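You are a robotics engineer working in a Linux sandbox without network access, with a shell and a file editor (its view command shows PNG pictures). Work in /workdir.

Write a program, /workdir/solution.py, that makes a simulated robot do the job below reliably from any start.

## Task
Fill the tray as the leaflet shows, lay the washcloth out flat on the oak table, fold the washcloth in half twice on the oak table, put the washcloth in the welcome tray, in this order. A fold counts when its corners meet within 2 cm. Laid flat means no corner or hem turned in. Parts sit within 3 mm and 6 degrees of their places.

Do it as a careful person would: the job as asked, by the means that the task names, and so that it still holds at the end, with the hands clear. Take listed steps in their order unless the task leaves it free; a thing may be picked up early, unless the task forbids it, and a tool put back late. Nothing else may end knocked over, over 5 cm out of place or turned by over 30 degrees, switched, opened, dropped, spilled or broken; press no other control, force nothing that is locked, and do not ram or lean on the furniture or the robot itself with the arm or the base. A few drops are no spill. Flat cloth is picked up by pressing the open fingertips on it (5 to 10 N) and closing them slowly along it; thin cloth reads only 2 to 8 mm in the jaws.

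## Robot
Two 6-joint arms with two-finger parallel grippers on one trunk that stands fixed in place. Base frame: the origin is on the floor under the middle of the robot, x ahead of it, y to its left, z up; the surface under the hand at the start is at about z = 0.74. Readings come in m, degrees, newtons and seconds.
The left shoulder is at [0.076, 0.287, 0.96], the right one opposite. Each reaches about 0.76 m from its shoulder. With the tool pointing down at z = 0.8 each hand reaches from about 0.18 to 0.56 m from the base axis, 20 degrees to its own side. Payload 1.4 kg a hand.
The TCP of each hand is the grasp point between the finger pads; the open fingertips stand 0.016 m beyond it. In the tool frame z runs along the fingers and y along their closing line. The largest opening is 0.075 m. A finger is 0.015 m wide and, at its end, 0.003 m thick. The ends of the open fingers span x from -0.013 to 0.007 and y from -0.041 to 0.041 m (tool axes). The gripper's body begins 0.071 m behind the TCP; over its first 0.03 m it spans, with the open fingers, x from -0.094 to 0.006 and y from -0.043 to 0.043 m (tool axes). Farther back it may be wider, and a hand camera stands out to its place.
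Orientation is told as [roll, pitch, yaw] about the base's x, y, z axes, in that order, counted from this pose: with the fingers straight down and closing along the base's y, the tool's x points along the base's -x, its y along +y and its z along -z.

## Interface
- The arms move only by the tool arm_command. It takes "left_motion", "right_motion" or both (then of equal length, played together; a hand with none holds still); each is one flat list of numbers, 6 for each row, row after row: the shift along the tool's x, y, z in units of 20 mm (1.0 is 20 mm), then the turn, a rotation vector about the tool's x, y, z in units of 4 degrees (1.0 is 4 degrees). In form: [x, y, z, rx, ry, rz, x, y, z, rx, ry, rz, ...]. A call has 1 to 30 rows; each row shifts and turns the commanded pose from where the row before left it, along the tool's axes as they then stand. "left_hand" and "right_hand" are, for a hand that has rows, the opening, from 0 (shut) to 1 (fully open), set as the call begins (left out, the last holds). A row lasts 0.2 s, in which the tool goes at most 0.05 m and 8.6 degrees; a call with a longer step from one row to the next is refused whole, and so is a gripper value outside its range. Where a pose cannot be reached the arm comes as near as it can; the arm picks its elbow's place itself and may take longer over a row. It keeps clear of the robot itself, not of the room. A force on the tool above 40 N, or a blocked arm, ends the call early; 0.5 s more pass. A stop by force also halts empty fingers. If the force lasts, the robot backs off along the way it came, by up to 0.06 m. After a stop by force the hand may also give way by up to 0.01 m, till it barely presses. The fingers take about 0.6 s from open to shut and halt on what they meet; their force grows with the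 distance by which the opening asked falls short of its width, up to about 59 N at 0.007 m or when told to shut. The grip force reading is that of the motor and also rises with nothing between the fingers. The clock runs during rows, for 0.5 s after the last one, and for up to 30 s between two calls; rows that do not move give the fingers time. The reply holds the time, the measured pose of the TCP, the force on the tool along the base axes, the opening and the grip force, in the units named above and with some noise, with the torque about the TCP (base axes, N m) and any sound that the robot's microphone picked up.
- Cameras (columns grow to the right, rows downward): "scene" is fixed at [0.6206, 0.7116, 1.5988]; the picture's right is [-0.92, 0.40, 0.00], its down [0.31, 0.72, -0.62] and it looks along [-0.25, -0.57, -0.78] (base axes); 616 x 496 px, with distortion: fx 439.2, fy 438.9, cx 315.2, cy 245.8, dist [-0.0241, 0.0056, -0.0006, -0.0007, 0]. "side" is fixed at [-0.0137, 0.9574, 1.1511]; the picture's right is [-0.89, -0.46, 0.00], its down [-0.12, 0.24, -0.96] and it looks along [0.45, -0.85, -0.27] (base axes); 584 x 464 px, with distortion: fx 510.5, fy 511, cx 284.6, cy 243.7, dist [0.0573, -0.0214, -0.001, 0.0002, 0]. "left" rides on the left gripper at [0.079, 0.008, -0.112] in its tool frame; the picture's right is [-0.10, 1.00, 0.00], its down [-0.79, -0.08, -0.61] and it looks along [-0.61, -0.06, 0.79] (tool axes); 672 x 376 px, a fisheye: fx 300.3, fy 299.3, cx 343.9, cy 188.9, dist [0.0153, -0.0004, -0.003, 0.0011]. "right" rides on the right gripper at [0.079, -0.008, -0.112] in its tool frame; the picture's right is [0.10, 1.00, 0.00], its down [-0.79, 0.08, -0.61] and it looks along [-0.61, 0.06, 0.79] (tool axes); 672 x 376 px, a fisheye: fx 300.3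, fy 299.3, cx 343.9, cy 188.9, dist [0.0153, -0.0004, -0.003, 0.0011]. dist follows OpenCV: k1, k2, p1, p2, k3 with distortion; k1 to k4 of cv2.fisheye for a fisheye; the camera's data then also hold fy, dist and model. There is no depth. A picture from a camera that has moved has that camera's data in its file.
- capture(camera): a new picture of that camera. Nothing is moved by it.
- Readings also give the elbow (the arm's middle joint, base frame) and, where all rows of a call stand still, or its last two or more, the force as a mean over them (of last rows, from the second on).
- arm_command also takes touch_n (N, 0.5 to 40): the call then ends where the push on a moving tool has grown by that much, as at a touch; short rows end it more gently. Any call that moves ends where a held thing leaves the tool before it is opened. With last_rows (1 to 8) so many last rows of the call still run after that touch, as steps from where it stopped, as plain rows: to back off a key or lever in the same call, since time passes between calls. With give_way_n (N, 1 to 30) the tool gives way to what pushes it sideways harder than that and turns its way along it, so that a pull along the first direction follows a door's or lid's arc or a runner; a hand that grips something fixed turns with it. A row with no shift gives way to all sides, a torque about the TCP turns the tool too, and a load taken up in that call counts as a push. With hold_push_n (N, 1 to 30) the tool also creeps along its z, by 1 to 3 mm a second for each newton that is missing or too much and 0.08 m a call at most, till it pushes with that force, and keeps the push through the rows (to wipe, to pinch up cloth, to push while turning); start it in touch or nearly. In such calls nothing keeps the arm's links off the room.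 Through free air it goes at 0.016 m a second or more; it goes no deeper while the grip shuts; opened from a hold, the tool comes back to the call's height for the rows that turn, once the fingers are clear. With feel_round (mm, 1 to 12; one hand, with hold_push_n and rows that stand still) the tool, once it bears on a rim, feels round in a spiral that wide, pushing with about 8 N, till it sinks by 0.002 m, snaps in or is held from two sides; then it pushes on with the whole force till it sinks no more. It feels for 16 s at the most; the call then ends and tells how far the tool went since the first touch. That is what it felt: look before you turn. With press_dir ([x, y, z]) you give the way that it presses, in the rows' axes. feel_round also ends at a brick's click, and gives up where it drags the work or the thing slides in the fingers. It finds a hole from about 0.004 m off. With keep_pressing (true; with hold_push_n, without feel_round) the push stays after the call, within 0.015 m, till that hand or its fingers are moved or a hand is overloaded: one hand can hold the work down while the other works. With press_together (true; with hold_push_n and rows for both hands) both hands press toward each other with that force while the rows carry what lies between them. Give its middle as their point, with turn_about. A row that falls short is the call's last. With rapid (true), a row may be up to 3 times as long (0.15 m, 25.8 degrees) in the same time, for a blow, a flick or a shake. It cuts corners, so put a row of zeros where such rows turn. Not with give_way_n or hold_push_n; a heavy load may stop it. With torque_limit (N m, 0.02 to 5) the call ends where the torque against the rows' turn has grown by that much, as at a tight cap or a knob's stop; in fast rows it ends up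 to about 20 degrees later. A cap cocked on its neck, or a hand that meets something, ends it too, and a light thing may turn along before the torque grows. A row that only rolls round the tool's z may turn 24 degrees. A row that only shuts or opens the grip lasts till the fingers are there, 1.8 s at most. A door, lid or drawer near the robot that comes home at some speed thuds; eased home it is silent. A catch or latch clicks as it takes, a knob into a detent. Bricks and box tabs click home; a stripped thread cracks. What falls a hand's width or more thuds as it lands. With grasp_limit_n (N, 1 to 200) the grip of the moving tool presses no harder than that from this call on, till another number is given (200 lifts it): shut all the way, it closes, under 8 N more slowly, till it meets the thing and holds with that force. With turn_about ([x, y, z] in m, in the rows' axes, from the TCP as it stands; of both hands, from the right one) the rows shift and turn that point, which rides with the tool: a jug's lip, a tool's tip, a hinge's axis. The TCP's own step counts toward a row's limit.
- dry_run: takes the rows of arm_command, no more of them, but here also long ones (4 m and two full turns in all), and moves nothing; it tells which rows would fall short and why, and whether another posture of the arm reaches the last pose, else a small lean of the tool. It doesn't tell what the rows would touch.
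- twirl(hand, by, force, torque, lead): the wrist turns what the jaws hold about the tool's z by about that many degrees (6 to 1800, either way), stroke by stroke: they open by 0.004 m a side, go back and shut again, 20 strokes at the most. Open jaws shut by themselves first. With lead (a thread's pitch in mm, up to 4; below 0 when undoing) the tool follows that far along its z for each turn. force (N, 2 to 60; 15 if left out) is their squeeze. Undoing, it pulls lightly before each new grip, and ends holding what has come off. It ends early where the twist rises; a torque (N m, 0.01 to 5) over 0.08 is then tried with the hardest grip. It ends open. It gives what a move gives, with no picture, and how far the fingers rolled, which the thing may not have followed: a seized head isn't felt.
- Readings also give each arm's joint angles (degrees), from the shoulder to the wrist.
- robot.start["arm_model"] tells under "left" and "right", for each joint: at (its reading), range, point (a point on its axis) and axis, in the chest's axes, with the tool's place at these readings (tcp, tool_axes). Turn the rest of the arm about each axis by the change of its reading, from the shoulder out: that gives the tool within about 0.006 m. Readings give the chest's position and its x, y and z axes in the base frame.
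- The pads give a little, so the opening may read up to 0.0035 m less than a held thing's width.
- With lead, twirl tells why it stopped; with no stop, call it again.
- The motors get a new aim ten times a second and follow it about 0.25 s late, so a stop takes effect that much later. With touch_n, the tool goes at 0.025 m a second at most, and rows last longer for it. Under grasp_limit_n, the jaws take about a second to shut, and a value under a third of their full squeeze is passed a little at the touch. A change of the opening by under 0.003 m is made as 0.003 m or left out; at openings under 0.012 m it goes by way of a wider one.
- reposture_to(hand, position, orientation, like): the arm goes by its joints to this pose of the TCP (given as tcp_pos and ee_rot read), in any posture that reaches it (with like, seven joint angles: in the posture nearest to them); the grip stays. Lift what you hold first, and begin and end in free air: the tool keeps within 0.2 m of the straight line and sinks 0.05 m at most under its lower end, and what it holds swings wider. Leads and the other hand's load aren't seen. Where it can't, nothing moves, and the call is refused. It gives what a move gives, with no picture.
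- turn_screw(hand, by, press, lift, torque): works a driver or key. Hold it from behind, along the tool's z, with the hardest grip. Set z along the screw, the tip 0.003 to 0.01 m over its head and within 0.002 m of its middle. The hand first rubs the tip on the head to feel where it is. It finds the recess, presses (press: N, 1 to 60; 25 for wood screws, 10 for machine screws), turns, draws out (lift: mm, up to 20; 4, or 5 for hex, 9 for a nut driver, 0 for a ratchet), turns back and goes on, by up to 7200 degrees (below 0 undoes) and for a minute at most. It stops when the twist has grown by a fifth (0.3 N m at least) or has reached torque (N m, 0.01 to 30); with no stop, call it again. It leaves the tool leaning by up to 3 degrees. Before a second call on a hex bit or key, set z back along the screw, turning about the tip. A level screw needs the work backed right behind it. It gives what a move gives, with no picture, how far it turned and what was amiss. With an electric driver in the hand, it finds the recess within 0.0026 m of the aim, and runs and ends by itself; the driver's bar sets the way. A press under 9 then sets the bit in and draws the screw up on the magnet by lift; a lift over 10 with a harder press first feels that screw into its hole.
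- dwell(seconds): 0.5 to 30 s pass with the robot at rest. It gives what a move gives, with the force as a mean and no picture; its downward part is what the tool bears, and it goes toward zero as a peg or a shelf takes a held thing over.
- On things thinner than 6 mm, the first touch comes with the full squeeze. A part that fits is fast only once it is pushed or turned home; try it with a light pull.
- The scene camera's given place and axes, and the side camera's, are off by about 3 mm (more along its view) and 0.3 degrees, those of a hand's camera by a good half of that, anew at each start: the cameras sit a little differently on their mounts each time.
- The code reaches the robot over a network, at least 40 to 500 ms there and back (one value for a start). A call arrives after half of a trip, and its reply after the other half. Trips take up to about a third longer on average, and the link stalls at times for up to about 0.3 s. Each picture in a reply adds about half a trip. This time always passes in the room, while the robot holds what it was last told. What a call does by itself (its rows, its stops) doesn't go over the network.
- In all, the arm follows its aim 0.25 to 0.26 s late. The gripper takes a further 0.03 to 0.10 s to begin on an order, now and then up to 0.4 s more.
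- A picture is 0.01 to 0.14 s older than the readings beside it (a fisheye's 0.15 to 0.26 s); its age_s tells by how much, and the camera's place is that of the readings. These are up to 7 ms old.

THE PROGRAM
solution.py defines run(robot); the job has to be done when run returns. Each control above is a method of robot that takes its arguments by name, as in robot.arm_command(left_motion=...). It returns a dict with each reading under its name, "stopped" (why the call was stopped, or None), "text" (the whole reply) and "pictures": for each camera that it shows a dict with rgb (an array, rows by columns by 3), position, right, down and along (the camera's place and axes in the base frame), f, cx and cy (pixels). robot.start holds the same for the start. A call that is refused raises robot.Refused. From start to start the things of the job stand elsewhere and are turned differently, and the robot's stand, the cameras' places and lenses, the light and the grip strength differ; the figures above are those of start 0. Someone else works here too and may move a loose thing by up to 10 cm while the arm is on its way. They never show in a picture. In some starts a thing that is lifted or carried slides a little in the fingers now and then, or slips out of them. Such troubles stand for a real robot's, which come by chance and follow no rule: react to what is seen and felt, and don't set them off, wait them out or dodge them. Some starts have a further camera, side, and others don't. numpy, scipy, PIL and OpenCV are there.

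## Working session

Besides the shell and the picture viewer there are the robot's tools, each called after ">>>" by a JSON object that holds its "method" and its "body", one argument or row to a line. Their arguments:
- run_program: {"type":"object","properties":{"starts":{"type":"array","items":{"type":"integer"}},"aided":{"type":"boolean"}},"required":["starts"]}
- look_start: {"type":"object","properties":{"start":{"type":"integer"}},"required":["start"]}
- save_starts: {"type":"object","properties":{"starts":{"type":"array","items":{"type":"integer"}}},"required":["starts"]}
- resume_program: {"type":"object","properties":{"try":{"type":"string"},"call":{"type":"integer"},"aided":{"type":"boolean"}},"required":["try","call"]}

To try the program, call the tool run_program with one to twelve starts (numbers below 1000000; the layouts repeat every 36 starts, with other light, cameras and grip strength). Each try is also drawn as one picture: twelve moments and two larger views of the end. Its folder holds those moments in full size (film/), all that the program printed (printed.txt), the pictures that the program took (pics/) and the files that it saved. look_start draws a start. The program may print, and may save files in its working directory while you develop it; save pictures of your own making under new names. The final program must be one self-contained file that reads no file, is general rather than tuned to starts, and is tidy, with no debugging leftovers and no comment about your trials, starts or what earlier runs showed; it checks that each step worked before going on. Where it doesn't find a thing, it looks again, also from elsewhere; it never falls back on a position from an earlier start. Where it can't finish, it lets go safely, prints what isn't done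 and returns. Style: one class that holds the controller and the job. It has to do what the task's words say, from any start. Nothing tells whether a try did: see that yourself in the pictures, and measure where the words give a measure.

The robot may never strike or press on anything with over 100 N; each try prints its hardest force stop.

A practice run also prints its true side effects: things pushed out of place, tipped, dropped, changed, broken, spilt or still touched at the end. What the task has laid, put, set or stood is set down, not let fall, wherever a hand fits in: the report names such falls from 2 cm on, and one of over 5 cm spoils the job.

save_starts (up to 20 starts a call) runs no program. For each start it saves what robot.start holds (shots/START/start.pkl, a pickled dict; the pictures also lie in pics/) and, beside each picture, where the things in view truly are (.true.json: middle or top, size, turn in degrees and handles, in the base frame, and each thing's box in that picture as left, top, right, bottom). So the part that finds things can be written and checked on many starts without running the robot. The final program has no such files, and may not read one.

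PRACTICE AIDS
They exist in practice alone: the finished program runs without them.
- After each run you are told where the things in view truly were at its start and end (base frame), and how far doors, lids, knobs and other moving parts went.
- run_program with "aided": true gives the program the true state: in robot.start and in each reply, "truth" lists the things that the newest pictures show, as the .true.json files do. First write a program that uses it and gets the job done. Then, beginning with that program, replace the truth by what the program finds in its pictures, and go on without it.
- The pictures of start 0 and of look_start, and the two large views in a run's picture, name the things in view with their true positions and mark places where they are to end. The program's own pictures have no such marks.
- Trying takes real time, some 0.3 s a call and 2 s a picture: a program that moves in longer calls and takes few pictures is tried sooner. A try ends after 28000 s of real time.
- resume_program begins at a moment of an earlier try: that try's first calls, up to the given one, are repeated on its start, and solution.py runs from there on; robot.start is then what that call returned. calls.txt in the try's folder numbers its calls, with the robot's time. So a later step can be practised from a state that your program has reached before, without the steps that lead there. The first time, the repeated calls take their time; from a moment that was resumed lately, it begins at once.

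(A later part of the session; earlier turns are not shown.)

```bash
cd /workdir/dev; cat src/c_sight.py src/d_plan.py src/e_reach.py
```

```text
    # ------------------------------------------------------------------ cameras

    @staticmethod
    def given_axes(picture):
        return Rotation.from_matrix(np.array([picture["right"], picture["down"], picture["along"]]).T).as_matrix()

    def camera_pose(self, hand, place, axes):
        offset, facing_axes = self.mount[hand]
        return place + axes @ offset, axes @ facing_axes

    def view_of(self, camera, picture):
        """A picture with its camera's true pose and a mask of the pixels that show the room."""
        view = dict(picture, camera=camera, place=np.array(picture["position"]), axes=self.given_axes(picture))
        view["free"] = np.ones(picture["rgb"].shape[:2], bool)
        if camera in HANDS:
            offset, facing_axes = self.mount[camera]
            tool_axes = view["axes"] @ facing_axes.T
            view["q"] = self.solve(camera, view["place"] - tool_axes @ offset, tool_axes)
            view["tool"] = self.true_pose(camera, view["q"])
            view["place"], view["axes"] = self.camera_pose(camera, *view["tool"])
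            view["free"] = self.free_pixels(camera, view.setdefault("width", self.width(camera)))
        return view

    def look(self, camera):
        return self.view_of(camera, self.robot.capture(camera=camera)["pictures"][camera])

    def free_pixels(self, hand, width):
        """Pixels of a hand's camera that lie inside its lens circle and beside its gripper."""
        lens = self.robot.start["pictures"][hand]
        view = dict(lens, place=self.mount[hand][0], axes=self.mount[hand][1])
        free = np.zeros(lens["rgb"].shape[:2], np.uint8)
        cv2.circle(free, (int(lens["cx"]), int(lens["cy"])), 322, 1, -1)
        blade = np.array([[0.007, 0.004, 0.014], [0.009, 0.008, -0.02], [0.010, 0.026, -0.06], [0.010, 0.029, -0.072],
                          [-0.07, 0.02, -0.072], [-0.07, 0, -0.07], [-0.02, 0, 0], [-0.007, 0, 0.016], [0.005, 0, 0.017]])
        for side in (-1, 1):
            outline = self.project(view, (blade + [0, width / 2, 0]) * [1, side, 1])
            cv2.fillPoly(free, [np.round(outline).astype(np.int32)], 0)
        cv2.rectangle(free, (150, 272), (550, free.shape[0]), 0, -1)
        return cv2.erode(free, np.ones((9, 9), np.uint8)) > 0

    @staticmethod
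    def project(view, points):
        """Pixels of points in the room."""
        local = (np.asarray(points, float) - view["place"]) @ view["axes"]
        x, y, z, k = local[..., 0], local[..., 1], local[..., 2], view["dist"]
        if view["model"] == "fisheye":
            r = np.hypot(x, y) + 1e-12
            angle = np.arctan2(r, z)
            a2 = angle * angle
            scale = angle * (1 + a2 * (k[0] + a2 * (k[1] + a2 * (k[2] + a2 * k[3])))) / r
            x, y = x * scale, y * scale
        else:
            x, y = x / np.maximum(z, 1e-3), y / np.maximum(z, 1e-3)
            r2 = np.minimum(x * x + y * y, 2)
            scale = 1 + r2 * (k[0] + r2 * (k[1] + r2 * k[4]))
            x, y = (x * scale + 2 * k[2] * x * y + k[3] * (r2 + 2 * x * x),
                    y * scale + k[2] * (r2 + 2 * y * y) + 2 * k[3] * x * y)
        return np.stack([view["f"] * x + view["cx"], view["fy"] * y + view["cy"]], -1)

    @staticmethod
    def rays(view, pixels):
        """Unit directions in the room of pixels."""
        flat = np.asarray(pixels, float).reshape(-1, 1, 2)
        lens = np.array([[view["f"], 0, view["cx"]], [0, view["fy"], view["cy"]], [0, 0, 1]])
        undo = cv2.fisheye.undistortPoints if view["model"] == "fisheye" else cv2.undistortPoints
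        plane = undo(flat, lens, np.array(view["dist"], float))[:, 0]
        return (unit(np.c_[plane, np.ones(len(plane))]) @ view["axes"].T).reshape(np.shape(pixels)[:-1] + (3,))

    def on_level(self, view, pixels, z):
        """Points at height z that pixels show."""
        rays = self.rays(view, pixels)
        return view["place"] + rays * ((z - view["place"][2]) / np.minimum(rays[..., 2:], -1e-3))

    @staticmethod
    def sample(image, pixels):
        """Interpolated values of an image at pixels of any shape; zero outside it."""
        shape = pixels.shape[:-1]
        flat = pixels.reshape(-1, 2).astype(np.float32)
        grid = np.resize(flat, (-(-len(flat) // 1024), 1024, 2))
        values = cv2.remap(image.astype(np.float32, copy=False), grid, None, cv2.INTER_LINEAR)
        return values.reshape((-1,) + image.shape[2:])[:len(flat)].reshape(shape + image.shape[2:])

    @staticmethod
    def level_grid(low, high, z, cell):
        """Points of a level raster; the first index runs along x, the second along y."""
        x, y = np.meshgrid(np.arange(low[0], high[0], cell), np.arange(low[1], high[1], cell), indexing="ij")
        return np.stack([x, y, np.full_like(x, z)], -1)

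    def tints(self, view):
        """Per pixel: redness, blueness and brightness, as logarithms relative to the oak."""
        if "tints" not in view:
            log = np.log(cv2.GaussianBlur(view["rgb"].astype(np.float32), (0, 0), 0.7) + 6)
            tints = np.dstack([log[..., 0] - log[..., 1], log[..., 2] - log[..., 1], log[..., 1]])
            pixels = self.project(view, self.level_grid((0.25, -0.45), (0.7, 0.6), TABLE, 0.01))
            found = self.sample(tints, pixels)[self.sample(view["free"], pixels) > 0.99]
            oak = found[(abs(found[:, 0] - 0.17) < 0.17) & (abs(found[:, 1] + 0.32) < 0.2) & (found[:, 2] > 4)]
            known = self.oak.setdefault(view["camera"], [])
            if len(oak) > 100:
                known.append(np.median(oak[oak[:, 2] >= np.percentile(oak[:, 2], 40)], 0))
            view["tints"] = tints - np.median(known or [(0.17, -0.3, 5.2)], 0).astype(np.float32)
        return view["tints"]

    # ------------------------------------------------------------------ the tray, and the arms' flaws

    def tray_points(self, local, tray=None):
        """Points of the tray's frame in the room."""
        x, y, yaw = self.tray if tray is None else tray
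        return np.asarray(local, float) @ turn([0, 0, yaw]).T + [x, y, TABLE]

    def tray_local(self, points):
        """Points of the room in the tray's frame."""
        return (points - self.tray_points([0, 0, 0])) @ turn([0, 0, self.tray[2]])

    @staticmethod
    def tray_edges():
        """Points on the edges of the tray's top, their directions off the top, and which are its outline."""
        points, normals, outer = [], [], []
        for (middle, half_x, half_y), sign, step in (((0, 0.1497, 0.1046), 1, 0.006), (BAY, -1, 0.006), (RECESS, -1, 0.004)):
            for nx, ny in ((1, 0), (-1, 0), (0, 1), (0, -1)):
                run = half_y if nx else half_x
                for t in np.linspace(0.004 - run, run - 0.004, int(2 * run / step)):
                    points.append([middle + nx * half_x + abs(ny) * t, ny * half_y + abs(nx) * t, TRAY_TOP])
                    normals.append([sign * nx, sign * ny, 0])
                    outer.append(sign > 0)
        for y, out in itertools.product(HOLE_Y, toward(np.arange(24) * 15.0)):
            points.append(HOLE_R * out + [HOLE_X, y, TRAY_TOP])
            normals.append(-out)
            outer.append(False)
        return np.array(points), np.array(normals, float), np.array(outer)

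    @staticmethod
    def slopes(view, blur):
        """Gradients of brightness and of redness, relative to the local level."""
        image = cv2.GaussianBlur(view["rgb"].astype(np.float32), (0, 0), blur)
        level = cv2.GaussianBlur(image, (0, 0), 6) + 8
        slope = np.stack([cv2.Sobel(image, cv2.CV_32F, 1, 0), cv2.Sobel(image, cv2.CV_32F, 0, 1)], -2) / (8 * level[..., None, :])
        return [slope @ np.float32(mix) * view["free"][..., None] for mix in ([0.4, 0.45, 0.15], [1.3, -1.7, -0.1])]

    def edge_pixels(self, view, points, normals, tangents):
        """Pixels of edge points and the unit normals of those edges in the picture."""
        pixels = self.project(view, points)
        along = self.project(view, points + 1e-3 * tangents) - pixels
        across = unit(along[:, ::-1] * [1, -1])
        off = self.project(view, points + 1e-3 * normals) - pixels
        return pixels, across * np.sign((off * across).sum(1))[:, None]

    @staticmethod
    def peaks(response, offsets):
        """Offset and strength of the best ridge in each column; strength 0 where it lies at an end."""
        best = (response * np.exp(-0.5 * (offsets[:, None] / offsets[-1]) ** 2)).argmax(0)
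        height = response[best, np.arange(response.shape[1])]
        weight = np.clip(response - 0.6 * height, 0, None) * (abs(offsets[:, None] - offsets[best]) <= 1.5)
        inside = (best > 0) & (best < len(offsets) - 1)
        return (weight * offsets[:, None]).sum(0) / (weight.sum(0) + 1e-9), height * inside

    def fit_to_tray(self, view, search=0.0, leeway=(0.015, 0.1)):
        """The camera pose under which the tray's edges match the picture, or None.

        search is how many degrees to hunt around first; leeway is the trust in the given pose (m, rad).
        """
        local, normals, outer = self.tray_edges()
        points, normals = self.tray_points(local), normals @ turn([0, 0, self.tray[2]]).T
        tangents = np.cross(normals, UP)
        against_table = outer & (((view["place"] - points) * normals).sum(1) < 0.01)
        fit = dict(view)

        def response(slopes, pixels, across):
            bright, red = (-(self.sample(slope, pixels) * across).sum(-1) for slope in slopes)
            return np.where(against_table, red, bright)

        if search:
            slopes, best = self.slopes(view, 2.0), -np.inf
            angles = np.radians(np.arange(-search, search + 0.1, 0.5))
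            for roll in np.radians(np.arange(-(search // 3), search // 3 + 1) * 2):
                trial = dict(view, axes=view["axes"] @ turn([0, 0, roll]))
                pixels, across = self.edge_pixels(trial, points, normals, tangents)
                du, dv = ((self.project(dict(trial, axes=trial["axes"] @ turn(d)), points) - pixels) / 0.01
                          for d in ([0.01, 0, 0], [0, 0.01, 0]))
                shifted = pixels + angles[:, None, None, None] * du + angles[:, None, None] * dv
                score = np.tanh(response(slopes, shifted, across) / 0.05).sum(-1)
                if score.max() > best:
                    i, j = np.unravel_index(score.argmax(), score.shape)
                    best, fit["axes"] = score.max(), trial["axes"] @ turn([angles[i], angles[j], 0])
        slopes = self.slopes(view, 0.8)
        prior = np.diag(np.repeat(leeway, 3) ** -2.0)
        for reach in (7, 5, 4, 3, 2.5, 2, 2):
            pixels, across = self.edge_pixels(fit, points, normals, tangents)
            offsets = np.arange(-reach, reach + 0.01, 0.25)
            miss, strength = self.peaks(response(slopes, pixels + offsets[:, None, None] * across, across), offsets)
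            seen = self.sample(view["free"], pixels) > 0.99
            usable = seen & (strength > 0.025)
            effect = np.stack([((self.project(dict(fit, place=fit["place"] + d[:3], axes=turn(d[3:]) @ fit["axes"]), points)
                                 - pixels) * across).sum(1) / 1e-4 for d in np.eye(6) * 1e-4], 1)
            drift = np.r_[fit["place"] - view["place"], twist(fit["axes"] @ view["axes"].T)]
            weight = usable * 2.0
            for _ in range(6):
                information = effect.T @ (effect * weight[:, None])
                change = np.linalg.solve(information + prior, effect.T @ (weight * miss) - prior @ drift)
                rest = miss - effect @ change
                weight = 2 * usable / (1 + (4 * rest / reach) ** 2)
            fit["place"], fit["axes"] = fit["place"] + change[:3], turn(change[3:]) @ fit["axes"]
        fit["information"], fit["matched"], fit["seen"] = information, (usable & (abs(rest) < 1)).sum(), seen.sum()
        return fit if fit["matched"] > max(70, 0.45 * fit["seen"]) else None

    def spot_tray(self, view):
        """Rough x, y and yaw of the tray from its colour and its dark holes, or None."""
        cell = 0.005
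        grid = self.level_grid((0.1, -0.65), (0.85, 0.35), TABLE + TRAY_TOP, cell)
        pixels = self.project(view, grid)
        red, blue, bright = np.moveaxis(self.sample(self.tints(view), pixels), -1, 0)
        seen = self.sample(view["free"], pixels) > 0.99
        teak = (red > 0.16) & (red < 0.62) & (blue < -0.03) & (bright > -1.7)
        oak = (abs(red) < 0.1) & (abs(blue) < 0.15) & (bright > -0.6)
        x, y = np.meshgrid(np.arange(-44, 45) * cell, np.arange(-44, 45) * cell, indexing="ij")
        best = (0.3, None)
        for yaw in np.radians(np.arange(-30, 31, 3)):
            beyond = np.maximum(abs(x * np.cos(yaw) + y * np.sin(yaw)) - TRAY_HALF[0], abs(y * np.cos(yaw) - x * np.sin(yaw)) - TRAY_HALF[1])
            inside, ring = np.float32(beyond < 0), np.float32((beyond > 0.005) & (beyond < 0.035))
            score = (cv2.filter2D(np.float32(teak & seen) - np.float32(oak & seen), -1, inside / inside.sum())
                     + cv2.filter2D(np.float32(oak & seen) - np.float32(teak & seen), -1, 0.5 * ring / ring.sum()))
            if score.max() > best[0]:
                best = score.max(), np.r_[grid.reshape(-1, 3)[score.argmax(), :2], yaw]
        return best[1]

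    def learn_from(self, view, search=0.0):
        """Fit a hand's picture to the tray and keep it for the calibration."""
        fit = self.fit_to_tray(view, search)
        if fit is not None:
            spread = 4 * np.linalg.inv(fit["information"] + np.eye(6)) + np.diag([0.0005] * 3 + [0.0012] * 3) ** 2
            frame = turn([0, 0, self.tray[2]])
            self.sightings.append(dict(
                hand=view["camera"], q=view["q"], place=frame.T @ (fit["place"] - self.tray_points([0, 0, 0])),
                axes=frame.T @ fit["axes"], weight=np.linalg.cholesky(np.linalg.inv(spread)).T))
        return fit

    def calibrate(self):
        """The flaws of both arms and the tray's pose that best explain all sightings of the tray."""
        count = len(FLAW_MEAN)
        groups = {hand: {key: np.array([s[key] for s in self.sightings if s["hand"] == hand])
                         for key in ("q", "place", "axes", "weight")} for hand in HANDS}

        def residuals(x):
            parts = [x[3:]]
            for k, (hand, group) in enumerate(groups.items()):
                if len(group["q"]):
                    flaw = FLAW_MEAN + FLAW_SPREAD * x[3 + k * count:3 + (k + 1) * count]
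                    place, axes = self.camera_pose(hand, *self.true_pose(hand, group["q"], flaw))
                    seen_axes = turn([0, 0, x[2]]) @ group["axes"]
                    miss = np.c_[self.tray_points(group["place"], x[:3]) - place, twist(seen_axes @ axes.transpose(0, 2, 1))]
                    parts.append((group["weight"] @ miss[..., None]).ravel())
            return np.concatenate(parts)

        start = np.concatenate([self.tray] + [(self.flaw[hand] - FLAW_MEAN) / FLAW_SPREAD for hand in HANDS])
        scale = np.r_[0.005, 0.005, 0.01, np.ones(2 * count)]
        x = optimize.least_squares(residuals, start, x_scale=scale, loss="soft_l1", f_scale=2.5, max_nfev=12).x
        self.tray = x[:3]
        for k, hand in enumerate(HANDS):
            self.flaw[hand] = FLAW_MEAN + FLAW_SPREAD * x[3 + k * count:3 + (k + 1) * count]

    # ------------------------------------------------------------------ keeping clear

    def body(self, hand, q, width):
        """Centres and radii of balls that cover the hand and the arm at these joint readings."""
        place, axes = self.true_pose(hand, q)
        shoulder, elbow, end, wrist = self.chain(hand, q)[2]
        finger = FINGER + [0, width / 2, 0]
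        local = np.concatenate([finger, finger * [1, -1, 1], BALLS[:, :3]])
        points = place[..., None, :] + local @ np.swapaxes(axes, -1, -2)
        links = np.stack([elbow + share * (end - elbow) for share in (0, 0.25, 0.5, 0.75, 1)], -2)
        return np.concatenate([points, links], -2), np.r_[np.zeros(2 * len(finger)), BALLS[:, 3], np.full(5, 0.045)]

    def ground(self, points):
        """Distance from points to the table and the tray."""
        height = points[..., 2] - TABLE
        if self.tray is None:
            return height
        local = self.tray_local(points)
        solid = np.maximum((abs(local[..., :2]) - TRAY_HALF).max(-1), height - TRAY_TOP)
        bay = np.maximum((abs(local[..., :2] - (BAY[0], 0)) - BAY[1:]).max(-1), BAY_FLOOR - height)
        return np.minimum(height, np.maximum(solid, -bay))

    def gap(self, points, skip=()):
        """Distance from points to the things that are known to stand on the table."""
        gaps = np.ones(points.shape[:-1])
        for name, thing in self.things.items():
            for x, y, radius, top in thing["posts"] * (name not in skip):
                gaps = np.minimum(gaps, np.maximum(np.hypot(points[..., 0] - x, points[..., 1] - y) - radius, points[..., 2] - top))
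        return gaps

    def trunk(self, hand, q, points):
        """Distance from the points of an arm's body to the robot's plate and pole, and from its hand to its upper arm."""
        x, y, z = np.moveaxis(points, -1, 0)
        beyond = np.stack([x, abs(y), z], -1) - PLATE
        gaps = np.minimum(size(np.clip(beyond, 0, None)) + np.minimum(beyond.max(-1), 0), np.hypot(x, y) - 0.01)
        shoulder, elbow = (joint[..., None, :] for joint in self.chain(hand, q)[2][:2])
        along = np.clip(((points - shoulder) * unit(elbow - shoulder)).sum(-1, keepdims=True), 0, self.arm[hand]["upper"])
        base = self.arm[hand]["base"]
        own = np.minimum(size(points - shoulder - along * unit(elbow - shoulder)) - 0.035,
                         np.maximum(size(points[..., :2] - base[:2]) - 0.06, z - base[2] - 0.02))
        own[..., -5:] = 1
        return np.minimum(gaps, own)

    def room(self, hand, q, width=None, skip=(), low=False):
        """Free distance round an arm at these joint readings; below zero where it touches or cannot go.

        Unless low, it has to keep above everything that may stand on the table.
        """
        points, radii = self.body(hand, q, self.width(hand) if width is None else width)
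        if low:
            ground = self.ground(points)
            gaps = np.where((radii == 0) & (ground > 0), 1, ground)
        else:
            gaps = points[..., 2] - TABLE - CLUTTER
        gaps = np.minimum(gaps, self.gap(points, skip))
        gaps = np.minimum(gaps, self.backdrop + 0.25 * (points[..., 2] - TABLE) - points[..., 0])
        room = (np.minimum(gaps, self.trunk(hand, q, points) - GUARD) - radii).min(-1)
        for posture in self.shunned[hand]:
            room = np.where(abs(q - posture)[..., :5].max(-1) < 0.1, -1, room)
        if "arm" not in skip:
            other = OTHER[hand]
            room = np.minimum(room, self.apart((points, radii), self.body(other, self.joints(other), self.width(other))) - 0.02)
        return np.minimum(room, (self.slack(hand, q) - 1.5) / 100)

    @staticmethod
    def apart(one, other):
        """Least distance between two bodies."""
        coarse = np.r_[1, 9, 16, 24, 30, 32, 36, 38:49]
        spans = size(one[0][..., coarse, None, :] - other[0][..., None, coarse, :])
        return (spans - one[1][coarse, None] - other[1][coarse]).min((-1, -2))

    def route(self, hand, goal, step=0.04, below=0.0, skip=()):
        """A free joint track to a posture, arching over what is in the way; None if there is none."""
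        start = self.solve(hand, *self.aim[hand])
        share = np.linspace(0, 1, 41)[:, None]
        arch = np.sin(np.pi * share) ** 0.7
        for rise, fold, swing in itertools.product((0, 0.12, 0.25, 0.4, 0.6), (0, -0.3, 0.3), (0, -0.4)):
            track = start + share * (goal - start) + arch * [swing, -rise, fold, 0, 0, 0]
            room = self.room(hand, track, skip=skip)
            place, axes = self.true_pose(hand, track)
            if below:
                room = np.minimum(room, place[:, 2] - below - TABLE - CLUTTER + 0.01)
            if room[-1] > -0.005 and room.min() >= min(0.02, room[0] - 0.002, room[-1] - 0.002):
                spin = np.degrees(size(twist(axes[1:] @ axes[:-1].transpose(0, 2, 1))))
                rows = np.r_[0, np.cumsum(np.maximum(size(np.diff(place, axis=0)) / step, spin / min(7.5, 250 * step)) + 1e-6)]
                marks = np.linspace(0, rows[-1], int(rows[-1]) + 2)[1:]
                return np.stack([np.interp(marks, rows, joint) for joint in track.T], 1)
        return None

    def travel(self, hand, goal, grip=None, **options):
        """Take an arm to a posture through free air; the other one makes way unless it is at work."""
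        track = self.route(hand, goal, **options)
        if track is None and OTHER[hand] not in self.busy:
            self.park(OTHER[hand])
            track = self.route(hand, goal, **options)
        if track is None:
            raise RuntimeError(f"no free way for the {hand} arm")
        if self.play({hand: track}, None if grip is None else {hand: grip}):
            raise RuntimeError(f"the {hand} arm was stopped on its way")

    def rest(self, hand):
        """The posture in which an arm is out of the way."""
        side = self.arm[hand]["side"]
        return self.solve(hand, np.array([0.25, -0.5 * side, 1.02]), facing(-45 * side, -10))

    def park(self, hand):
        if not np.allclose(self.joints(hand), self.rest(hand), atol=0.1):
            track = self.route(hand, self.rest(hand))
            if track is None or self.play({hand: track}):
                raise RuntimeError(f"the {hand} arm cannot get out of the way")

    # ------------------------------------------------------------------ choosing where to look from

    def vantage(self, hand, points, distance, slant, unlike, differ, count=2500):
        """A posture whose camera shows the points from about this far and this many degrees off the vertical.

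        unlike holds earlier views to differ from, by a chord of directions. Returns its cost, the posture and the share of the points shown.
        """
        points = np.asarray(points, float).reshape(-1, 3)
        middle, dice = points.mean(0), self.dice
        offset, facing_axes = self.mount[hand]
        lens = dict(self.robot.start["pictures"][hand], place=np.zeros(3), axes=np.eye(3))
        free = cv2.erode(np.pad(self.free_pixels(hand, JAW).astype(np.uint8), 1), np.ones((25, 25), np.uint8))[1:-1, 1:-1]
        pixels = dice.permutation(np.argwhere(free[::4, ::4]))[:count, ::-1] * 4.0
        out = heading(middle - self.arm[hand]["base"])
        tilt = facing(out, dice.uniform(-60, 25, count), dice.uniform(-35, 35, count))
        axes = tilt @ turn(dice.uniform(-2, 2, count)[:, None] * UP)
        sight = ((axes @ facing_axes) @ self.rays(lens, pixels)[..., None])[..., 0]
        far = dice.uniform(0.85, 1.5, count)
        q = self.joints_for(hand, middle - sight * (distance * far)[:, None] - axes @ offset, axes)
        cost = abs(np.degrees(np.arccos(-sight[:, 2])) - slant) / 40 + abs(np.log(far)) * 1.5
        cost += abs(q - self.joints(hand)).max(1) * 0.1
        for view in unlike:
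            cost += np.clip(1 - size(sight - unit(middle - view["place"])) / differ, 0, 1) * differ / 0.6
            if view["camera"] == hand:
                cost += 0.5 * np.clip(1 - abs(q[:, 5] - view["q"][5]), 0, 1)
        usable = self.slack(hand, q) > 4
        if not usable.any():
            return np.inf, None, 0.0
        q, cost = q[usable], cost[usable]
        place, axes = self.camera_pose(hand, *self.true_pose(hand, q))
        shown = self.sample(free, self.project(dict(lens, place=place[:, None], axes=axes), points)).mean(1)
        cost += 4 * (1 - shown)
        order = np.argsort(cost)[:300]
        line = middle + unit(place[order] - middle)[:, None] * np.arange(0.04, 0.2, 0.015)[:, None]
        blocked = self.gap(line)
        if OTHER[hand] in self.busy:
            balls, radii = self.body(OTHER[hand], self.joints(OTHER[hand]), self.width(OTHER[hand]))
            blocked = np.minimum(blocked, (size(line[..., None, :] - balls) - radii).min(-1))
        cost[order] += 1.5 * ramp(blocked.min(1), 0.015, 0)
        order = order[self.room(hand, q[order], JAW, skip=["arm"] * (OTHER[hand] not in self.busy)) > 0.02]
        order = order[np.argsort(cost[order])]
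        return (cost[order[0]], q[order[0]], shown[order[0]]) if len(order) else (np.inf, None, 0.0)

    def observe(self, hands, points, distance, slant=0.0, unlike=(), differ=0.6):
        """Take the better placed of these hands to where its camera shows the points, and look; None if neither can."""
        options = {hand: self.vantage(hand, points, distance, slant, unlike, differ) for hand in hands if hand not in self.busy}
        hand = min(options, key=lambda hand: options[hand][0] + 0.2 * (hand != self.last_moved))
        _, q, shown = options[hand]
        if shown < 0.3:
            return None
        if OTHER[hand] not in self.busy:
            self.park(OTHER[hand])
        self.travel(hand, q, JAW)
        return self.look(hand)

    @staticmethod
    def patch(middle, half, z=TABLE):
        """Points that span a level square or rectangle."""
        return spot(middle, z) + np.array(list(itertools.product((-1, 0, 1), (-1, 0, 1), [0]))) * spot(np.ones(2) * half, 0)

    def find_tray(self):
        """Rough pose of the tray, from the first pictures or else from a look round."""
        views = [self.view_of(name, picture) for name, picture in self.robot.start["pictures"].items() if name != "side"]
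        views.sort(key=lambda view: view["camera"] != "scene")
        for view in views:
            self.tray = self.spot_tray(view)
            if self.tray is not None:
                return
        for hand, y in (("right", -0.25), ("left", 0.1), ("right", -0.45)):
            view = self.observe([hand], self.patch((0.45, y), 0.2), 0.45, 15)
            self.tray = view and self.spot_tray(view)
            if self.tray is not None:
                return
        raise RuntimeError("the tray is not to be seen")

    def get_bearings(self):
        """Look at the tray from many postures of each arm, to learn where it is and how the arms err."""
        self.find_tray()
        self.backdrop = self.tray[0] + 0.34
        views = []
        for hand in ("right", "left"):
            fitted = []
            for attempt in range(12):
                outline = self.tray_points([[x, y, TRAY_TOP] for x in (-0.14, 0, 0.14) for y in (-0.1, 0, 0.1)])
                view = self.observe([hand], outline, (0.3, 0.22)[attempt % 2], (20, 35, 10)[attempt % 3], fitted)
                if view is None:
                    continue
                if not self.sightings:
                    rough = self.spot_tray(view)
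                    self.tray = self.tray if rough is None else rough
                if self.learn_from(view, 3 if fitted else 7) is not None:
                    self.calibrate()
                    fitted.append(view)
                if len(fitted) == 6:
                    break
            else:
                raise RuntimeError(f"the {hand} camera cannot make out the tray")
            views += fitted
        return [self.view_of(view["camera"], view) for view in views]

    def eased(self, hand, place, axes, width=0.02, skip=("arm",)):
        """The least tilt of these tool axes with which a hand is comfortable at a place."""
        tilts = np.array([lean * toward(way) for lean in range(0, 76, 5) for way in range(0, 360, 30)])
        options = turn(np.radians(tilts)) @ axes
        q = self.joints_for(hand, np.asarray(place, float), options)
        cost = size(tilts) + 4 * np.clip(10 - self.slack(hand, q), 0, None) + 1000 * (self.room(hand, q, width, skip, low=True) < 0.005)
        return options[cost.argmin()]

    def bearing(self, hand, q, force):
        """Joint aims with which the tool, held up at these readings, pushes with this force."""
        tips = [place + TIP * axes[..., 2] for place, axes, *_ in (self.chain(hand, q), self.chain(hand, q + 1e-4 * np.eye(6)))]
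        return q + (tips[1] - tips[0]) @ force / 1e-4 / STIFFNESS
```

```bash
cd /workdir/dev; cat src/f_find.py
```

```text
    # ------------------------------------------------------------------ finding the parts

    def likeness(self, view, name):
        """Per pixel, from 0 to 1: how much it has the colour of a thing."""
        known = view.setdefault("likeness", {})
        if name not in known:
            red, blue, bright = np.moveaxis(self.tints(view), -1, 0)
            off_wood = red + blue
            if name == "yellow flask":
                like = ramp(-off_wood, 0.12, 0.3) * ramp(red, 0.05, 0.15)
            elif name == "pink flask":
                like = ramp(off_wood, 0.18, 0.38) * ramp(red - blue, 0, 0.15) * ramp(blue, -0.25, -0.1)
            elif name == "blue flask":
                like = ramp(blue - red, 0.25, 0.45) * ramp(off_wood, 0.35, 0.25) * ramp(bright, -0.1, -0.4)
            elif name == "soap":
                like = ramp(-off_wood, 0.07, 0.18) * ramp(red, 0.08, 0)
            elif name == "flower":
                like = ramp(-off_wood, 0.15, 0.35) * ramp(red, -0.05, -0.2)
            elif name == "cloth":
                like = ramp(off_wood, 0.3, 0.5) * ramp(blue - red, 0.05, 0.2) * ramp(blue, 0.25, 0.4)
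            elif name == "vase":
                around = cv2.morphologyEx(bright, cv2.MORPH_CLOSE, np.ones((91, 91), np.uint8))
                like = ramp(around - bright, 0.35, 0.7) * ramp(red, 0.25, 0.15) * ramp(abs(off_wood), 0.3, 0.2) * ramp(blue - red, 0.55, 0.4)
            else:
                like = ramp(abs(off_wood), 0.25, 0.15) * ramp(abs(red), 0.3, 0.2)
            known[name] = np.float32(like)
        return known[name]

    def pinholes(self, view):
        """Per pixel, from 0 to 1: how much it is a small dark hole in a lighter face."""
        if "pinholes" not in view:
            bright = np.ascontiguousarray(self.tints(view)[..., 2])
            lines = [np.ones((1, 15)), np.ones((15, 1)), np.eye(11), np.eye(11)[::-1]]
            around = np.min([cv2.morphologyEx(bright, cv2.MORPH_CLOSE, np.uint8(line)) for line in lines], 0)
            view["pinholes"] = cv2.dilate(np.float32(ramp(around - bright, 0.15, 0.6)), np.ones((5, 5), np.uint8))
        return view["pinholes"]

    def mark(self, view, name, place, axes, reach):
        """A part's mark: its point, the shift in pixels at which a picture shows it, and how it stands out (-inf if out of sight)."""
        height, radius, tint = PARTS[name]["mark"]
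        point = place + height * axes[:, 2]
        sight = unit(view["place"] - point)
        if sight @ axes[:, 2] < 0.15 or not self.in_sight(view, point[None])[0]:
            return point, np.zeros(2), -np.inf
        circle = radius * toward(np.arange(12) * 30.0)[:, :2] @ np.linalg.svd([sight if name == "flower" else axes[:, 2]])[2][1:]
        marks = np.linspace(-reach, reach, 2 * int(min(2 * reach, 16)) + 1)
        shifts = np.stack(np.meshgrid(marks, marks), -1).reshape(-1, 1, 2)
        image = np.ascontiguousarray(self.tints(view)[..., tint])
        inner, outer = (self.sample(image, self.project(view, point + ring) + shifts)
                        for ring in (np.concatenate([0.2 * circle[::3], 0.6 * circle]), 1.5 * circle))
        depth = np.partition(outer, 2, axis=1)[:, 2] - inner.mean(1)
        weight = np.clip(depth - 0.6 * depth.max(), 1e-9, None) * (size(shifts[:, 0] - shifts[depth.argmax()]) < 5)
        return point, weight @ shifts[:, 0] / weight.sum(), depth.max()

    def outline(self, view, name, place, axes):
        """Where a part's tinted surface ends in a picture: points, outward normals and lengths; and its facets."""
        part = PARTS[name]
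        points = place + part["mesh"] @ axes.T
        pixels = self.project(view, points)
        after, beside = np.roll(points, -1, 1), np.roll(pixels, -1, 1)
        one, two = beside[1:] - pixels[:-1], pixels[1:] - beside[:-1]
        area = (one[..., 1] * two[..., 0] - one[..., 0] * two[..., 1]) / 2
        shown = np.int8((area > 0) & part["tinted"][:, None])
        rings, sides = np.diff(np.pad(shown, ((1, 1), (0, 0))), axis=0), np.roll(shown, 1, 1) - shown
        middles = np.concatenate([((points + after) / 2)[rings != 0], ((points[:-1] + points[1:]) / 2)[sides != 0]])
        along = np.concatenate([((beside - pixels) * rings[..., None])[rings != 0],
                                ((pixels[1:] - pixels[:-1]) * sides[..., None])[sides != 0]])
        facets = ((points[:-1] + after[1:]) / 2)[shown > 0]
        lengths, areas = size(along), area[shown > 0]
        if part["crown"] is not None and (view["place"] - place) @ axes[:, 2] > part["crown"][0, 2]:
            cover = np.zeros(view["free"].shape, np.float32)
            cv2.fillConvexPoly(cover, cv2.convexHull(np.int32(self.project(view, place + part["crown"] @ axes.T))), 1)
            lengths = lengths * (1 - self.sample(cover, self.project(view, middles)))
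            areas = areas * (1 - self.sample(cover, self.project(view, facets)))
        return middles, unit(along[:, ::-1] * [-1, 1]), lengths * self.in_sight(view, middles), facets, areas * self.in_sight(view, facets)

    def in_sight(self, view, points):
        """Which points are in a picture's free pixels and neither behind the tray nor inside the seated vase."""
        if "open" not in view:
            view["open"] = np.float32(view["free"])
        rays = view["place"] - points
        rise = (TABLE + TRAY_TOP - points[:, 2:]) / np.maximum(rays[:, 2:], 1e-3)
        local = self.tray_local(points + rise * rays)
        over_tray = (abs(local[:, :2]) < TRAY_HALF).all(1) & ~(abs(local[:, :2] - (BAY[0], 0)) < BAY[1:]).all(1)
        hidden = over_tray & (rise[:, 0] > 0)
        if "vase" in self.seated:
            within = points - self.seat("vase")[0]
            hidden |= (size(within[:, :2]) < 0.012) & (within[:, 2] < VASE_HEIGHT - 0.0005)
        return (self.sample(view["open"], self.project(view, points)) > 0.99) & ~hidden

    def steps(self, view, name, pixels, normals, reach):
        """How far along the normals a part's edge lies from these pixels, and how clear it is."""
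        if "smooth" not in view:
            view["smooth"] = cv2.GaussianBlur(view["rgb"].astype(np.float32), (0, 0), 0.7)
        offsets = np.linspace(-reach, reach, 25)
        half = max(0.75, reach / 6)
        inner, outer = (pixels + (offsets + shift)[:, None, None] * normals for shift in (-half, half))
        colours = [self.sample(view["smooth"], side) for side in (inner, outer)]
        response = size(colours[0] - colours[1]) / (size(colours[0] + colours[1]).mean(0) / 2 + 20)
        mix = PARTS[name]["mix"]
        if mix is not None:
            fall = (self.sample(self.tints(view), inner) - self.sample(self.tints(view), outer)) @ np.float32(mix)
            response = np.sqrt(response * np.clip(fall, 0, None))
            if reach > 3:
                response *= 0.2 + 0.8 * self.sample(self.likeness(view, name), inner - 1.5 * normals)
        return self.peaks(response, offsets)

    def evidence(self, view, name, place, axes, reach):
        """Points of a part's outline and mark, directions in the picture, how far off they show, their sizes and clearness."""
        points, normals, lengths = self.outline(view, name, place, axes)[:3]
        miss = strength = np.zeros(len(points))
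        if lengths.sum() > 10:
            miss, strength = self.steps(view, name, self.project(view, points), normals, reach)
        rows = [(points, normals, miss, np.minimum(lengths, 8), ramp(strength, 0.02, 0.08))]
        if PARTS[name]["mark"]:
            point, shift, depth = self.mark(view, name, place, axes, reach)
            if np.isfinite(depth):
                rows.append(([point] * 2, np.eye(2), shift, np.full(2, 6 / size(point - view["place"])), np.full(2, ramp(depth, 0.2, MARKED))))
        return [np.concatenate(column) for column in zip(*rows)]

    def fit_part(self, views, name, place, axes, leeway, reaches=(10, 6, 4, 2.5, 2)):
        """The pose near a guess at which a part's outline matches the pictures, and how well it does (0 to 1).

        leeway holds, as columns, the shifts and turns by which the guess may be off.
        """
        pivot = PARTS[name]["balls"][:, :3].mean(0)
        middle, first, moved = place + axes @ pivot, axes, np.zeros(leeway.shape[1])
        if not views:
            return place, axes, 0.0
        for reach in reaches:
            rows = []
            for view in views:
                points, normals, miss, lengths, clear = self.evidence(view, name, place, axes, reach)
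                shifts = leeway[:3].T[:, None] + np.cross(leeway[3:].T[:, None], points - place - axes @ pivot)
                effect = ((self.project(view, points + 0.01 * shifts) - self.project(view, points)) * normals).sum(-1).T / 0.01
                rows.append((effect, miss, lengths, lengths * clear))
            effect, miss, lengths, weight = (np.concatenate(column) for column in zip(*rows))
            trust = weight
            for _ in range(4):
                change = np.linalg.solve(effect.T @ (effect * trust[:, None] / 8) + np.eye(len(moved)), effect.T @ (trust * miss / 8) - moved)
                rest = miss - effect @ change
                trust = weight / (1 + (3 * rest / reach) ** 2)
            moved += change
            axes = turn(leeway[3:] @ moved) @ first
            place = middle + leeway[:3] @ moved - axes @ pivot
        filled = np.array([18.0, 30.0])
        for view in views:
            facets, areas = self.outline(view, name, place, axes)[3:]
            if len(facets):
                filled += areas @ self.sample(self.likeness(view, name), self.project(view, facets)), areas.sum()
        return place, axes, float(weight @ ramp(abs(rest), 1.6, 0.8) / max(lengths.sum(), 40) * ramp(filled[0] / filled[1], 0.1, 0.6))

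    @staticmethod
    def resting(name, axes, shift=0.01, settle=0.0):
        """The leeway of a part that rests on a level face; settle lets it sink, rise and lean."""
        spins = PARTS[name]["square"] or abs(axes[2, 2]) < 0.9
        return np.diag([shift, shift, 0.0007 + settle, 0.005 + 15 * settle, 0.005 + 15 * settle, 0.3 * spins + 1e-6])

    def floor(self, xy):
        """Height of the table, the tray's top or the bay's floor at a spot."""
        local = self.tray_local(spot(xy, TABLE))
        if (abs(local[:2] - (BAY[0], 0)) < BAY[1:]).all():
            return TABLE + BAY_FLOOR
        return TABLE + TRAY_TOP * (abs(local[:2]) < TRAY_HALF).all()

    @staticmethod
    def attitudes(name, fallen):
        """The axes with which a part may rest."""
        upright = [turn(np.radians(yaw) * UP) for yaw in (range(0, 90 if name == "block" else 180, 22) if PARTS[name]["square"] else [0])]
        if name == "soap":
            return upright + [axes @ turn([np.pi / 2, 0, 0]) for axes in upright * fallen]
        lean = turn([0, np.radians(75 if name == "flower" else 90), 0])
        lies = name == "flower" or fallen and name != "block"
        return upright + [turn(np.radians(yaw) * UP) @ lean for yaw in range(0, 360 * lies, 15 if name == "flower" else 30)]

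    def candidates(self, views, name, count=3):
        """Spots on the table at which the pictures agree in showing the colour of a part."""
        cell = 0.005
        heights = {"vase": (0.022, 0.036), "flower": (0.012,), "soap": (0.016,), "block": (0.028,)}.get(name, (0.012, 0.053))
        grid = self.level_grid((0.15, -0.6), (0.82, 0.42), TABLE, cell)
        votes, seen = np.zeros((2, len(heights)) + grid.shape[:2])
        for view, (k, height) in itertools.product(views, enumerate(heights)):
            pixels = self.project(view, grid + height * UP)
            like = self.pinholes(view) if name == "block" else self.likeness(view, name)
            weight = (self.sample(view["free"], pixels) > 0.99) * np.minimum(1, 0.35 / size(grid - view["place"])) ** 2
            found = self.sample(cv2.GaussianBlur(like, (0, 0), 1.5), pixels)
            if name != "block":
                found = ndimage.gaussian_filter(found, 0.8) - ndimage.uniform_filter(found, 17)
            votes[k] += weight * found
            seen[k] += weight
        score = (votes / (seen + 0.15)).mean(0)
        spots = []
        for _ in range(count):
            best = grid.reshape(-1, 3)[score.argmax()]
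            if score.max() > 0.04:
                spots.append(best)
            score[size(grid - best) < 0.04] = 0
        return spots

    def open_end(self, views, place, axes):
        """The vase's pose, turned over if the pictures show its bore at the other end, and whether they show the bore."""
        poses = [(place, axes), (place + VASE_HEIGHT * axes[:, 2], axes * [1, -1, -1])]
        depths = [max(self.mark(view, "vase", *pose, 6)[2] for view in views) for pose in poses]
        if max(depths) > MARKED:
            return *poses[np.argmax(depths)], True
        return *poses[int(np.isfinite(depths[0]))], False

    def find(self, views, name, fallen=False):
        """The best pose of a part in these pictures with its match; None if nothing is like it."""
        part, found = PARTS[name], []
        for guess in self.candidates(views, name, 6 if name in ("vase", "block") else 3):
            showing = [view for view in views if self.in_sight(view, guess + np.array([[0, 0, 0.03]]))[0]]
            showing = sorted(showing, key=lambda view: size(view["place"] - guess))[:4]
            trials = []
            for axes in self.attitudes(name, fallen):
                mesh = part["mesh"] @ axes.T
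                tinted = mesh[:-1][part["tinted"]].mean((0, 1))
                place = spot(guess - tinted, self.floor(guess) - mesh[..., 2].min())
                trials.append(self.fit_part(showing[:2], name, place, axes, self.resting(name, axes), (14, 8, 4)))
            for place, axes, _ in sorted(trials, key=lambda trial: -trial[2])[:2]:
                place, axes, match = self.fit_part(showing, name, place, axes, self.resting(name, axes), (6, 4, 2.5, 2))
                if name == "block" and showing:
                    match *= 0.3 + 0.7 * ramp(max(self.mark(view, name, place, axes, 2)[2] for view in showing), 0.2, MARKED)
                if name == "vase" and showing:
                    place, axes, sure = self.open_end(showing, place, axes)
                    match *= 1 if sure else 0.6 if fallen else 0.3
                found.append((place, axes, match))
        return max(found, key=lambda trial: trial[2], default=None)
```

```bash
cd /workdir/dev; sed -n 1,250p src/g_parts.py
```

```text
    # ------------------------------------------------------------------ keeping track of the parts

    def note(self, name, place, axes):
        """Remember where a part rests."""
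        balls = PARTS[name]["balls"]
        posts = [(x, y, r, z + r) for (x, y, z), r in zip(place + balls[:, :3] @ axes.T, balls[:, 3])]
        self.things[name] = dict(place=place, axes=axes, posts=posts)

    def middle(self, name):
        thing = self.things[name]
        return thing["place"] + thing["axes"] @ PARTS[name]["balls"][:, :3].mean(0)

    def surroundings(self):
        """Patches of the table round the tray."""
        return [self.patch(self.tray_points([x, y, 0]), half, TABLE + 0.02) for x, y, half in (
            (0.02, 0.27, (0.13, 0.15)), (0.2, 0.27, (0.11, 0.15)), (0.22, 0.05, (0.09, 0.15)),
            (0.17, -0.13, (0.14, 0.09)), (-0.06, -0.16, (0.14, 0.06)))]

    def survey(self, views):
        """Look round the tray and note all parts that can be made out."""
        views = views + [self.observe(HANDS, patch, 0.3, 15) for patch in self.surroundings()]
        views = [view for view in views if view is not None]
        for name in PARTS:
            found = self.find(views, name)
            if found and found[2] > SURE:
                self.note(name, *found[:2])

    def search(self, name):
        """Find a part anew, standing or fallen: first about where it was, then all round the tray."""
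        last = self.things.pop(name, None)
        patches = [self.patch(last["place"], 0.11, TABLE + 0.02)] * 2 if last else []
        views = []
        for patch in patches + 2 * (self.surroundings() + [self.patch(self.tray, 0.14)]):
            views.append(self.observe(HANDS, patch, 0.28, 15, views))
            views = [view for view in views if view is not None]
            found = self.find(views, name, fallen=True)
            if found and found[2] > SURE / 2:
                for _ in range(1 + (name == "vase")):
                    closer = self.observe(HANDS, self.patch(found[0], 0.06, found[0][2] + 0.02), 0.22, 45, views[-1:], 1.0)
                    views += [closer] * (closer is not None)
                found = self.find(views, name, fallen=True)
                if found and found[2] > SURE:
                    return self.note(name, *found[:2])
        raise RuntimeError(f"the {name} is not to be seen")

    def track(self, view, name, reach=12):
        """Correct a part's pose from a new picture; False if it is not about where it was."""
        thing = self.things[name]
        place, axes, match = self.fit_part([view], name, thing["place"], thing["axes"], self.resting(name, thing["axes"]),
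                                           (reach, reach / 2, 4, 2.5, 2))
        if match > FAIR:
            self.note(name, spot(place, thing["place"][2]), turn(twist(axes @ thing["axes"].T) * UP) @ thing["axes"])
        return match > FAIR

    def track_tray(self, view, pivot, search=0.0):
        """Correct the tray's pose from a hand's picture, most exactly about a point of it; False if it does not match."""
        fit = self.fit_to_tray(view, search)
        if fit is None:
            return False
        change = view["axes"] @ fit["axes"].T
        found = view["place"] + change @ (self.tray_points(pivot) - fit["place"])
        yaw = self.tray[2] + twist(change)[2]
        self.tray = np.r_[(found - turn([0, 0, yaw]) @ pivot)[:2], yaw]
        for name in self.seated:
            self.note(name, *self.seat(name))
        return True

    def refind_tray(self):
        """Look at the whole tray, which may have been moved."""
        views = []
        for _ in range(4):
            view = self.observe(HANDS, self.patch(self.tray, 0.17), 0.36, 15, views)
            if view is not None:
                views.append(view)
                if self.track_tray(view, np.zeros(3), 2):
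                    return
                known, rough = self.tray, self.spot_tray(view)
                self.tray = known if rough is None else rough
                if self.track_tray(view, np.zeros(3), 4):
                    return
                self.tray = known
        raise RuntimeError("the tray cannot be made out")

    def seat(self, name):
        """The pose that a part is to have in the tray."""
        return self.tray_points(PARTS[name]["seat"]), turn([0, 0, self.tray[2] + np.pi / 2])

    # ------------------------------------------------------------------ planning grasps

    def grasps(self, name, final):
        """Tool places and axes with which a part can be taken as it rests, its widths, the openings, and costs.

        A flower is held by its head for the vase and by its stem to be laid elsewhere. Skewed jaws turn a part as they shut.
        """
        part, place, axes = PARTS[name], self.things[name]["place"], self.things[name]["axes"]
        along, pitches = axes[:, 2], np.arange(-55, 46, 5)
        point, clear, options = place + (part["grip"] if along[2] > -0.9 else 0.011) * along, 0.003, []
        if part["square"]:
            points = place + part["mesh"].reshape(-1, 3) @ axes.T
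            point, clear = spot(points.mean(0), points[:, 2].max() - 0.007), 0.012
            skews = [0] if final or name == "block" else (-22, -11, 0, 11, 22)
            for across, flip, skew in itertools.product(axes.T[abs(axes[2]) < 0.5], (90, -90), skews):
                opening = min(JAW, round(np.ptp(points @ toward(heading(across) + skew)) + 0.02, 3))
                options += [(point, facing(heading(across) + flip + skew, pitch), round(np.ptp(points @ across), 3), opening,
                             abs(skew) / 15) for pitch in pitches]
        else:
            width = 0.041 if name == "flower" else 0.03
            yaws = range(0, 360, 10) if abs(along[2]) > 0.9 else heading(along) + np.array([0] if final else [0, 180])
            cost = name == "flower" and not final
            options = [(point, facing(yaw, pitch), width, width + 0.02, cost) for yaw in yaws for pitch in pitches]
            if abs(along[2]) < 0.9 and name != "flower" and not final:
                options += [(place + at * along, facing(yaw + skew, pitch), width, 0.05 + abs(skew) / 2000, 0.5 + abs(skew) / 10)
                            for at in (0.011, 0.024, 0.037) for yaw in yaws for skew in range(-30, 31, 15) for pitch in pitches]
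        if name == "flower" and along[2] < 0.9 and not final:
            clear = 0.001
            for at, flip, pitch, roll in itertools.product((0.014, 0.024, 0.045), (0, 180), pitches[:-5], range(-45, 46, 15)):
                tool = turn(np.radians(roll) * along) @ facing(heading(along) + flip, pitch)
                rim = 0.022 * unit(along * (tool[:, 2] @ along) - tool[:, 2])
                x, _, z = (((0.063 - at) * along + np.array([0 * rim, rim])) @ tool).T
                if (x > 0.012).all() or (x < 0.8 * z - 0.02).all():
                    options += [(place + at * along, turn(np.radians(skew) * UP) @ tool, 0.005, 0.024 - abs(roll) / 15000,
                                 abs(roll) / 35 + abs(skew) / 30) for skew in range(-30, 31, 15)]
        points, tools, widths, openings, costs = (np.array(column) for column in zip(*options))
        tips = (tools[:, 2, :1] * FINGER[:4, 0] + tools[:, 2, 2:] * FINGER[:4, 2]).min(1) - abs(tools[:, 2, 1]) * (openings / 2 + 0.003)
        back = np.clip((self.floor(self.middle(name)) + clear - points[:, 2] - tips) / -tools[:, 2, 2], 0, None)
        costs = costs + np.where(back < 0.012 + 0.003 * part["square"], 60 * back, np.inf)
        costs += abs(np.degrees(np.arcsin(tools[:, 2, 0])) + 25) / 60 * (abs(along[2]) > 0.9 or not final)
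        return points - back[:, None] * tools[..., 2], tools, widths, openings, costs

    @staticmethod
    def retreat(tools):
        """The direction in which a tool comes to a grasp and leaves it."""
        return unit(0.35 * UP - tools[..., 2])

    def strain(self, hand, places, tools, opening, skip):
        """Cost of tool poses at the table, with the way there and up; infinite where they cannot be had."""
        shifts = np.stack([0 * places, 0.025 * self.retreat(tools), 0.05 * self.retreat(tools), 0 * places + 0.04 * UP])
        q = self.joints_for(hand, places + shifts, np.broadcast_to(tools, (4,) + tools.shape))
        slack = self.slack(hand, q).min(0)
        cost = np.where(slack > 2.5, 1.5 * ramp(slack, 14, 2) ** 2 + (q[0, :, 4] - np.pi / 2) ** 2 + 0.1 * abs(q[0, :, 5]), np.inf)
        for width in np.unique(opening[np.isfinite(cost)]):
            some = np.isfinite(cost) & (opening == width)
            room = self.room(hand, q[:3, some], width, [*skip, "arm"], low=True).min(0)
            cost[some] += np.where(room > 0.001, 2 * ramp(room, 0.015, 0) ** 2, np.inf)
        return cost + 2 * ramp(tools[:, 2, 0], -0.7, -0.92)

    def plan(self, name, targets, hands=HANDS, final=False):
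        """The easiest grasp that takes a part to one of these (place, axes, cost); None if none does."""
        place, axes = self.things[name]["place"], self.things[name]["axes"]
        places, tools, widths, openings, costs = self.grasps(name, final)
        ends, turns, extras = (np.array(column) for column in zip(*targets))
        changes, best = turns @ axes.T, dict(cost=np.inf)
        for hand in hands:
            taking = costs + self.strain(hand, places, tools, openings, [name])
            good = np.argsort(taking)[:min(250, np.isfinite(taking).sum())]
            if len(good):
                g, t = (index.ravel() for index in np.meshgrid(good, np.arange(len(targets))))
                there = ends[t] + (changes[t] @ (places[g] - place)[..., None])[..., 0]
                then = changes[t] @ tools[g]
                total = taking[g] + extras[t] + self.strain(hand, there, then, widths[g] + 2 * RELEASE,
                                                            [name] + ["vase"] * (name == "flower" and final))
                if final:
                    total += ramp(abs(wrap(heading(then[:, :, 1].T) - 110)), 20, 120) * 4 + 4 * ramp(then[:, 2, 0], -0.25, 0.1)
                k = total.argmin()
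                if total[k] < best["cost"]:
                    best = dict(cost=total[k], final=final, name=name, hand=hand, width=widths[g[k]], opening=openings[g[k]],
                                offset=(places[g[k]] - place) @ axes, tool=axes.T @ tools[g[k]], place=ends[t[k]], axes=turns[t[k]], then=then[k])
        return best if "hand" in best else None

    @staticmethod
    def turned(name, axes):
        """All axes of a part that count as the same as these."""
        if name == "soap":
            return [axes * signs for signs in ((1, 1, 1), (-1, -1, 1), (1, -1, -1), (-1, 1, -1))]
        return [axes @ turn(np.radians(yaw) * UP) for yaw in range(0, 360, 10)]

    def plan_to_seat(self, name):
        place, axes = self.seat(name)
        flip = 0.024 * UP
        return self.plan(name, [(place + flip * (option[2, 2] < 0), option, 0) for option in self.turned(name, axes)], final=True)

    def plan_to_bay(self, name):
        """A plan that lays a part in the tray's bay, as near as can be to the way in which it is best taken for its seat."""
        part, now = PARTS[name], self.things[name]["axes"]
        local = part["mesh"].reshape(-1, 3)
        attitudes, targets = [now] + [np.eye(3)] * int(name != "flower" and now[2, 2] < 0.9), []
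        if now[2, 2] < -0.9 and not part["square"]:
            attitudes = [turn(np.pi / 2 * toward(way)) @ now for way in range(0, 360, 30)]
        for x, y in itertools.product((-0.09, -0.045), (-0.045, 0.045, -0.155)):
            middle = self.tray_points([x, y, BAY_FLOOR * (y > -0.1)])
            if self.gap(middle, [name]) < 0.045:
                continue
            out = heading(middle - self.arm["right"]["base"])
            for axes, yaw in itertools.product(attitudes, range(0, 360, 15)):
                axes = turn(np.radians(yaw) * UP) @ axes
                standing = axes[2, 2] > 0.9
                lengthwise = axes[:, 0 if part["square"] else 2]
                cost = abs(wrap(heading(lengthwise) - out - 90, 180)) / 15 * (lengthwise[2] < 0.9)
                cost += 3 * (not standing and name != "flower") + 5 * size(middle[:2] - self.arm["right"]["base"][:2]) + 3 * (y < -0.1)
                points = local @ axes.T
                targets.append((middle - spot((points.max(0) + points.min(0)) / 2, points[:, 2].min()), axes, cost))
        return self.plan(name, targets) if targets else None

    # ------------------------------------------------------------------ taking and setting down

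    def clear_pose(self, hand, place, axes, way=UP, below=0.0):
        """The first pose along a way from this one in which the hand and its load are above the clutter."""
        for far in np.arange(0.05, 0.3, 0.01):
            there = place + far * way
            if there[2] - max(below, 0.03) > TABLE + CLUTTER + 0.005:
                tool = self.eased(hand, there, axes, JAW)
                if self.room(hand, self.joints_for(hand, there, tool), JAW, ["arm"]) > 0.01:
                    return there, tool
        raise RuntimeError(f"no room over the table for the {hand} hand")

    def take(self, plan):
        """Grasp and lift a part as planned; False, with the hand clear again, if it is not where it was thought to be."""
        name, hand = plan["name"], plan["hand"]

        def grasp():
            thing = self.things[name]
            return thing["place"] + thing["axes"] @ plan["offset"], thing["axes"] @ plan["tool"]

        planned, tool = grasp()
        way = self.retreat(tool)
        self.park(OTHER[hand])
        self.travel(hand, self.joints_for(hand, *self.clear_pose(hand, planned, tool, way)), plan["opening"])
        if not self.track(self.look(hand), name) or size(grasp()[0] - planned) > 0.015:
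            return False
        place, tool = grasp()
        self.steer(hand, [(place + 0.045 * way, tool)], 0.02)
        if not self.track(self.look(hand), name) or size(grasp()[0] - planned) > 0.015:
            self.rise(hand)
            return False
        place, tool = grasp()
        self.steer(hand, [(place + 0.01 * way, tool), (place, tool)], 0.015)
        self.settle(hand, place, tool, 0.0015, 2)
        self.hold_still([hand], 2, 0.0, grasp_limit_n=12 if name == "flower" else 45)
        self.track(self.look(hand), name)
        place, tool = self.pose(hand)
        thing = self.things[name]
        self.load = dict(name=name, hand=hand, width=self.width(hand), place=(thing["place"] - place) @ tool, axes=tool.T @ thing["axes"],
                         origin=dict(thing, name=name, hand=hand, then=tool))
        self.busy.add(hand)
        if not max(plan["width"] - 0.008, 0.001) < self.width(hand) < plan["width"] + 0.007:
            self.release(plan["opening"])
            return False
        place, tool = self.goal(hand)
        self.steer(hand, [(place + 0.035 * UP, tool)], 0.012)
```

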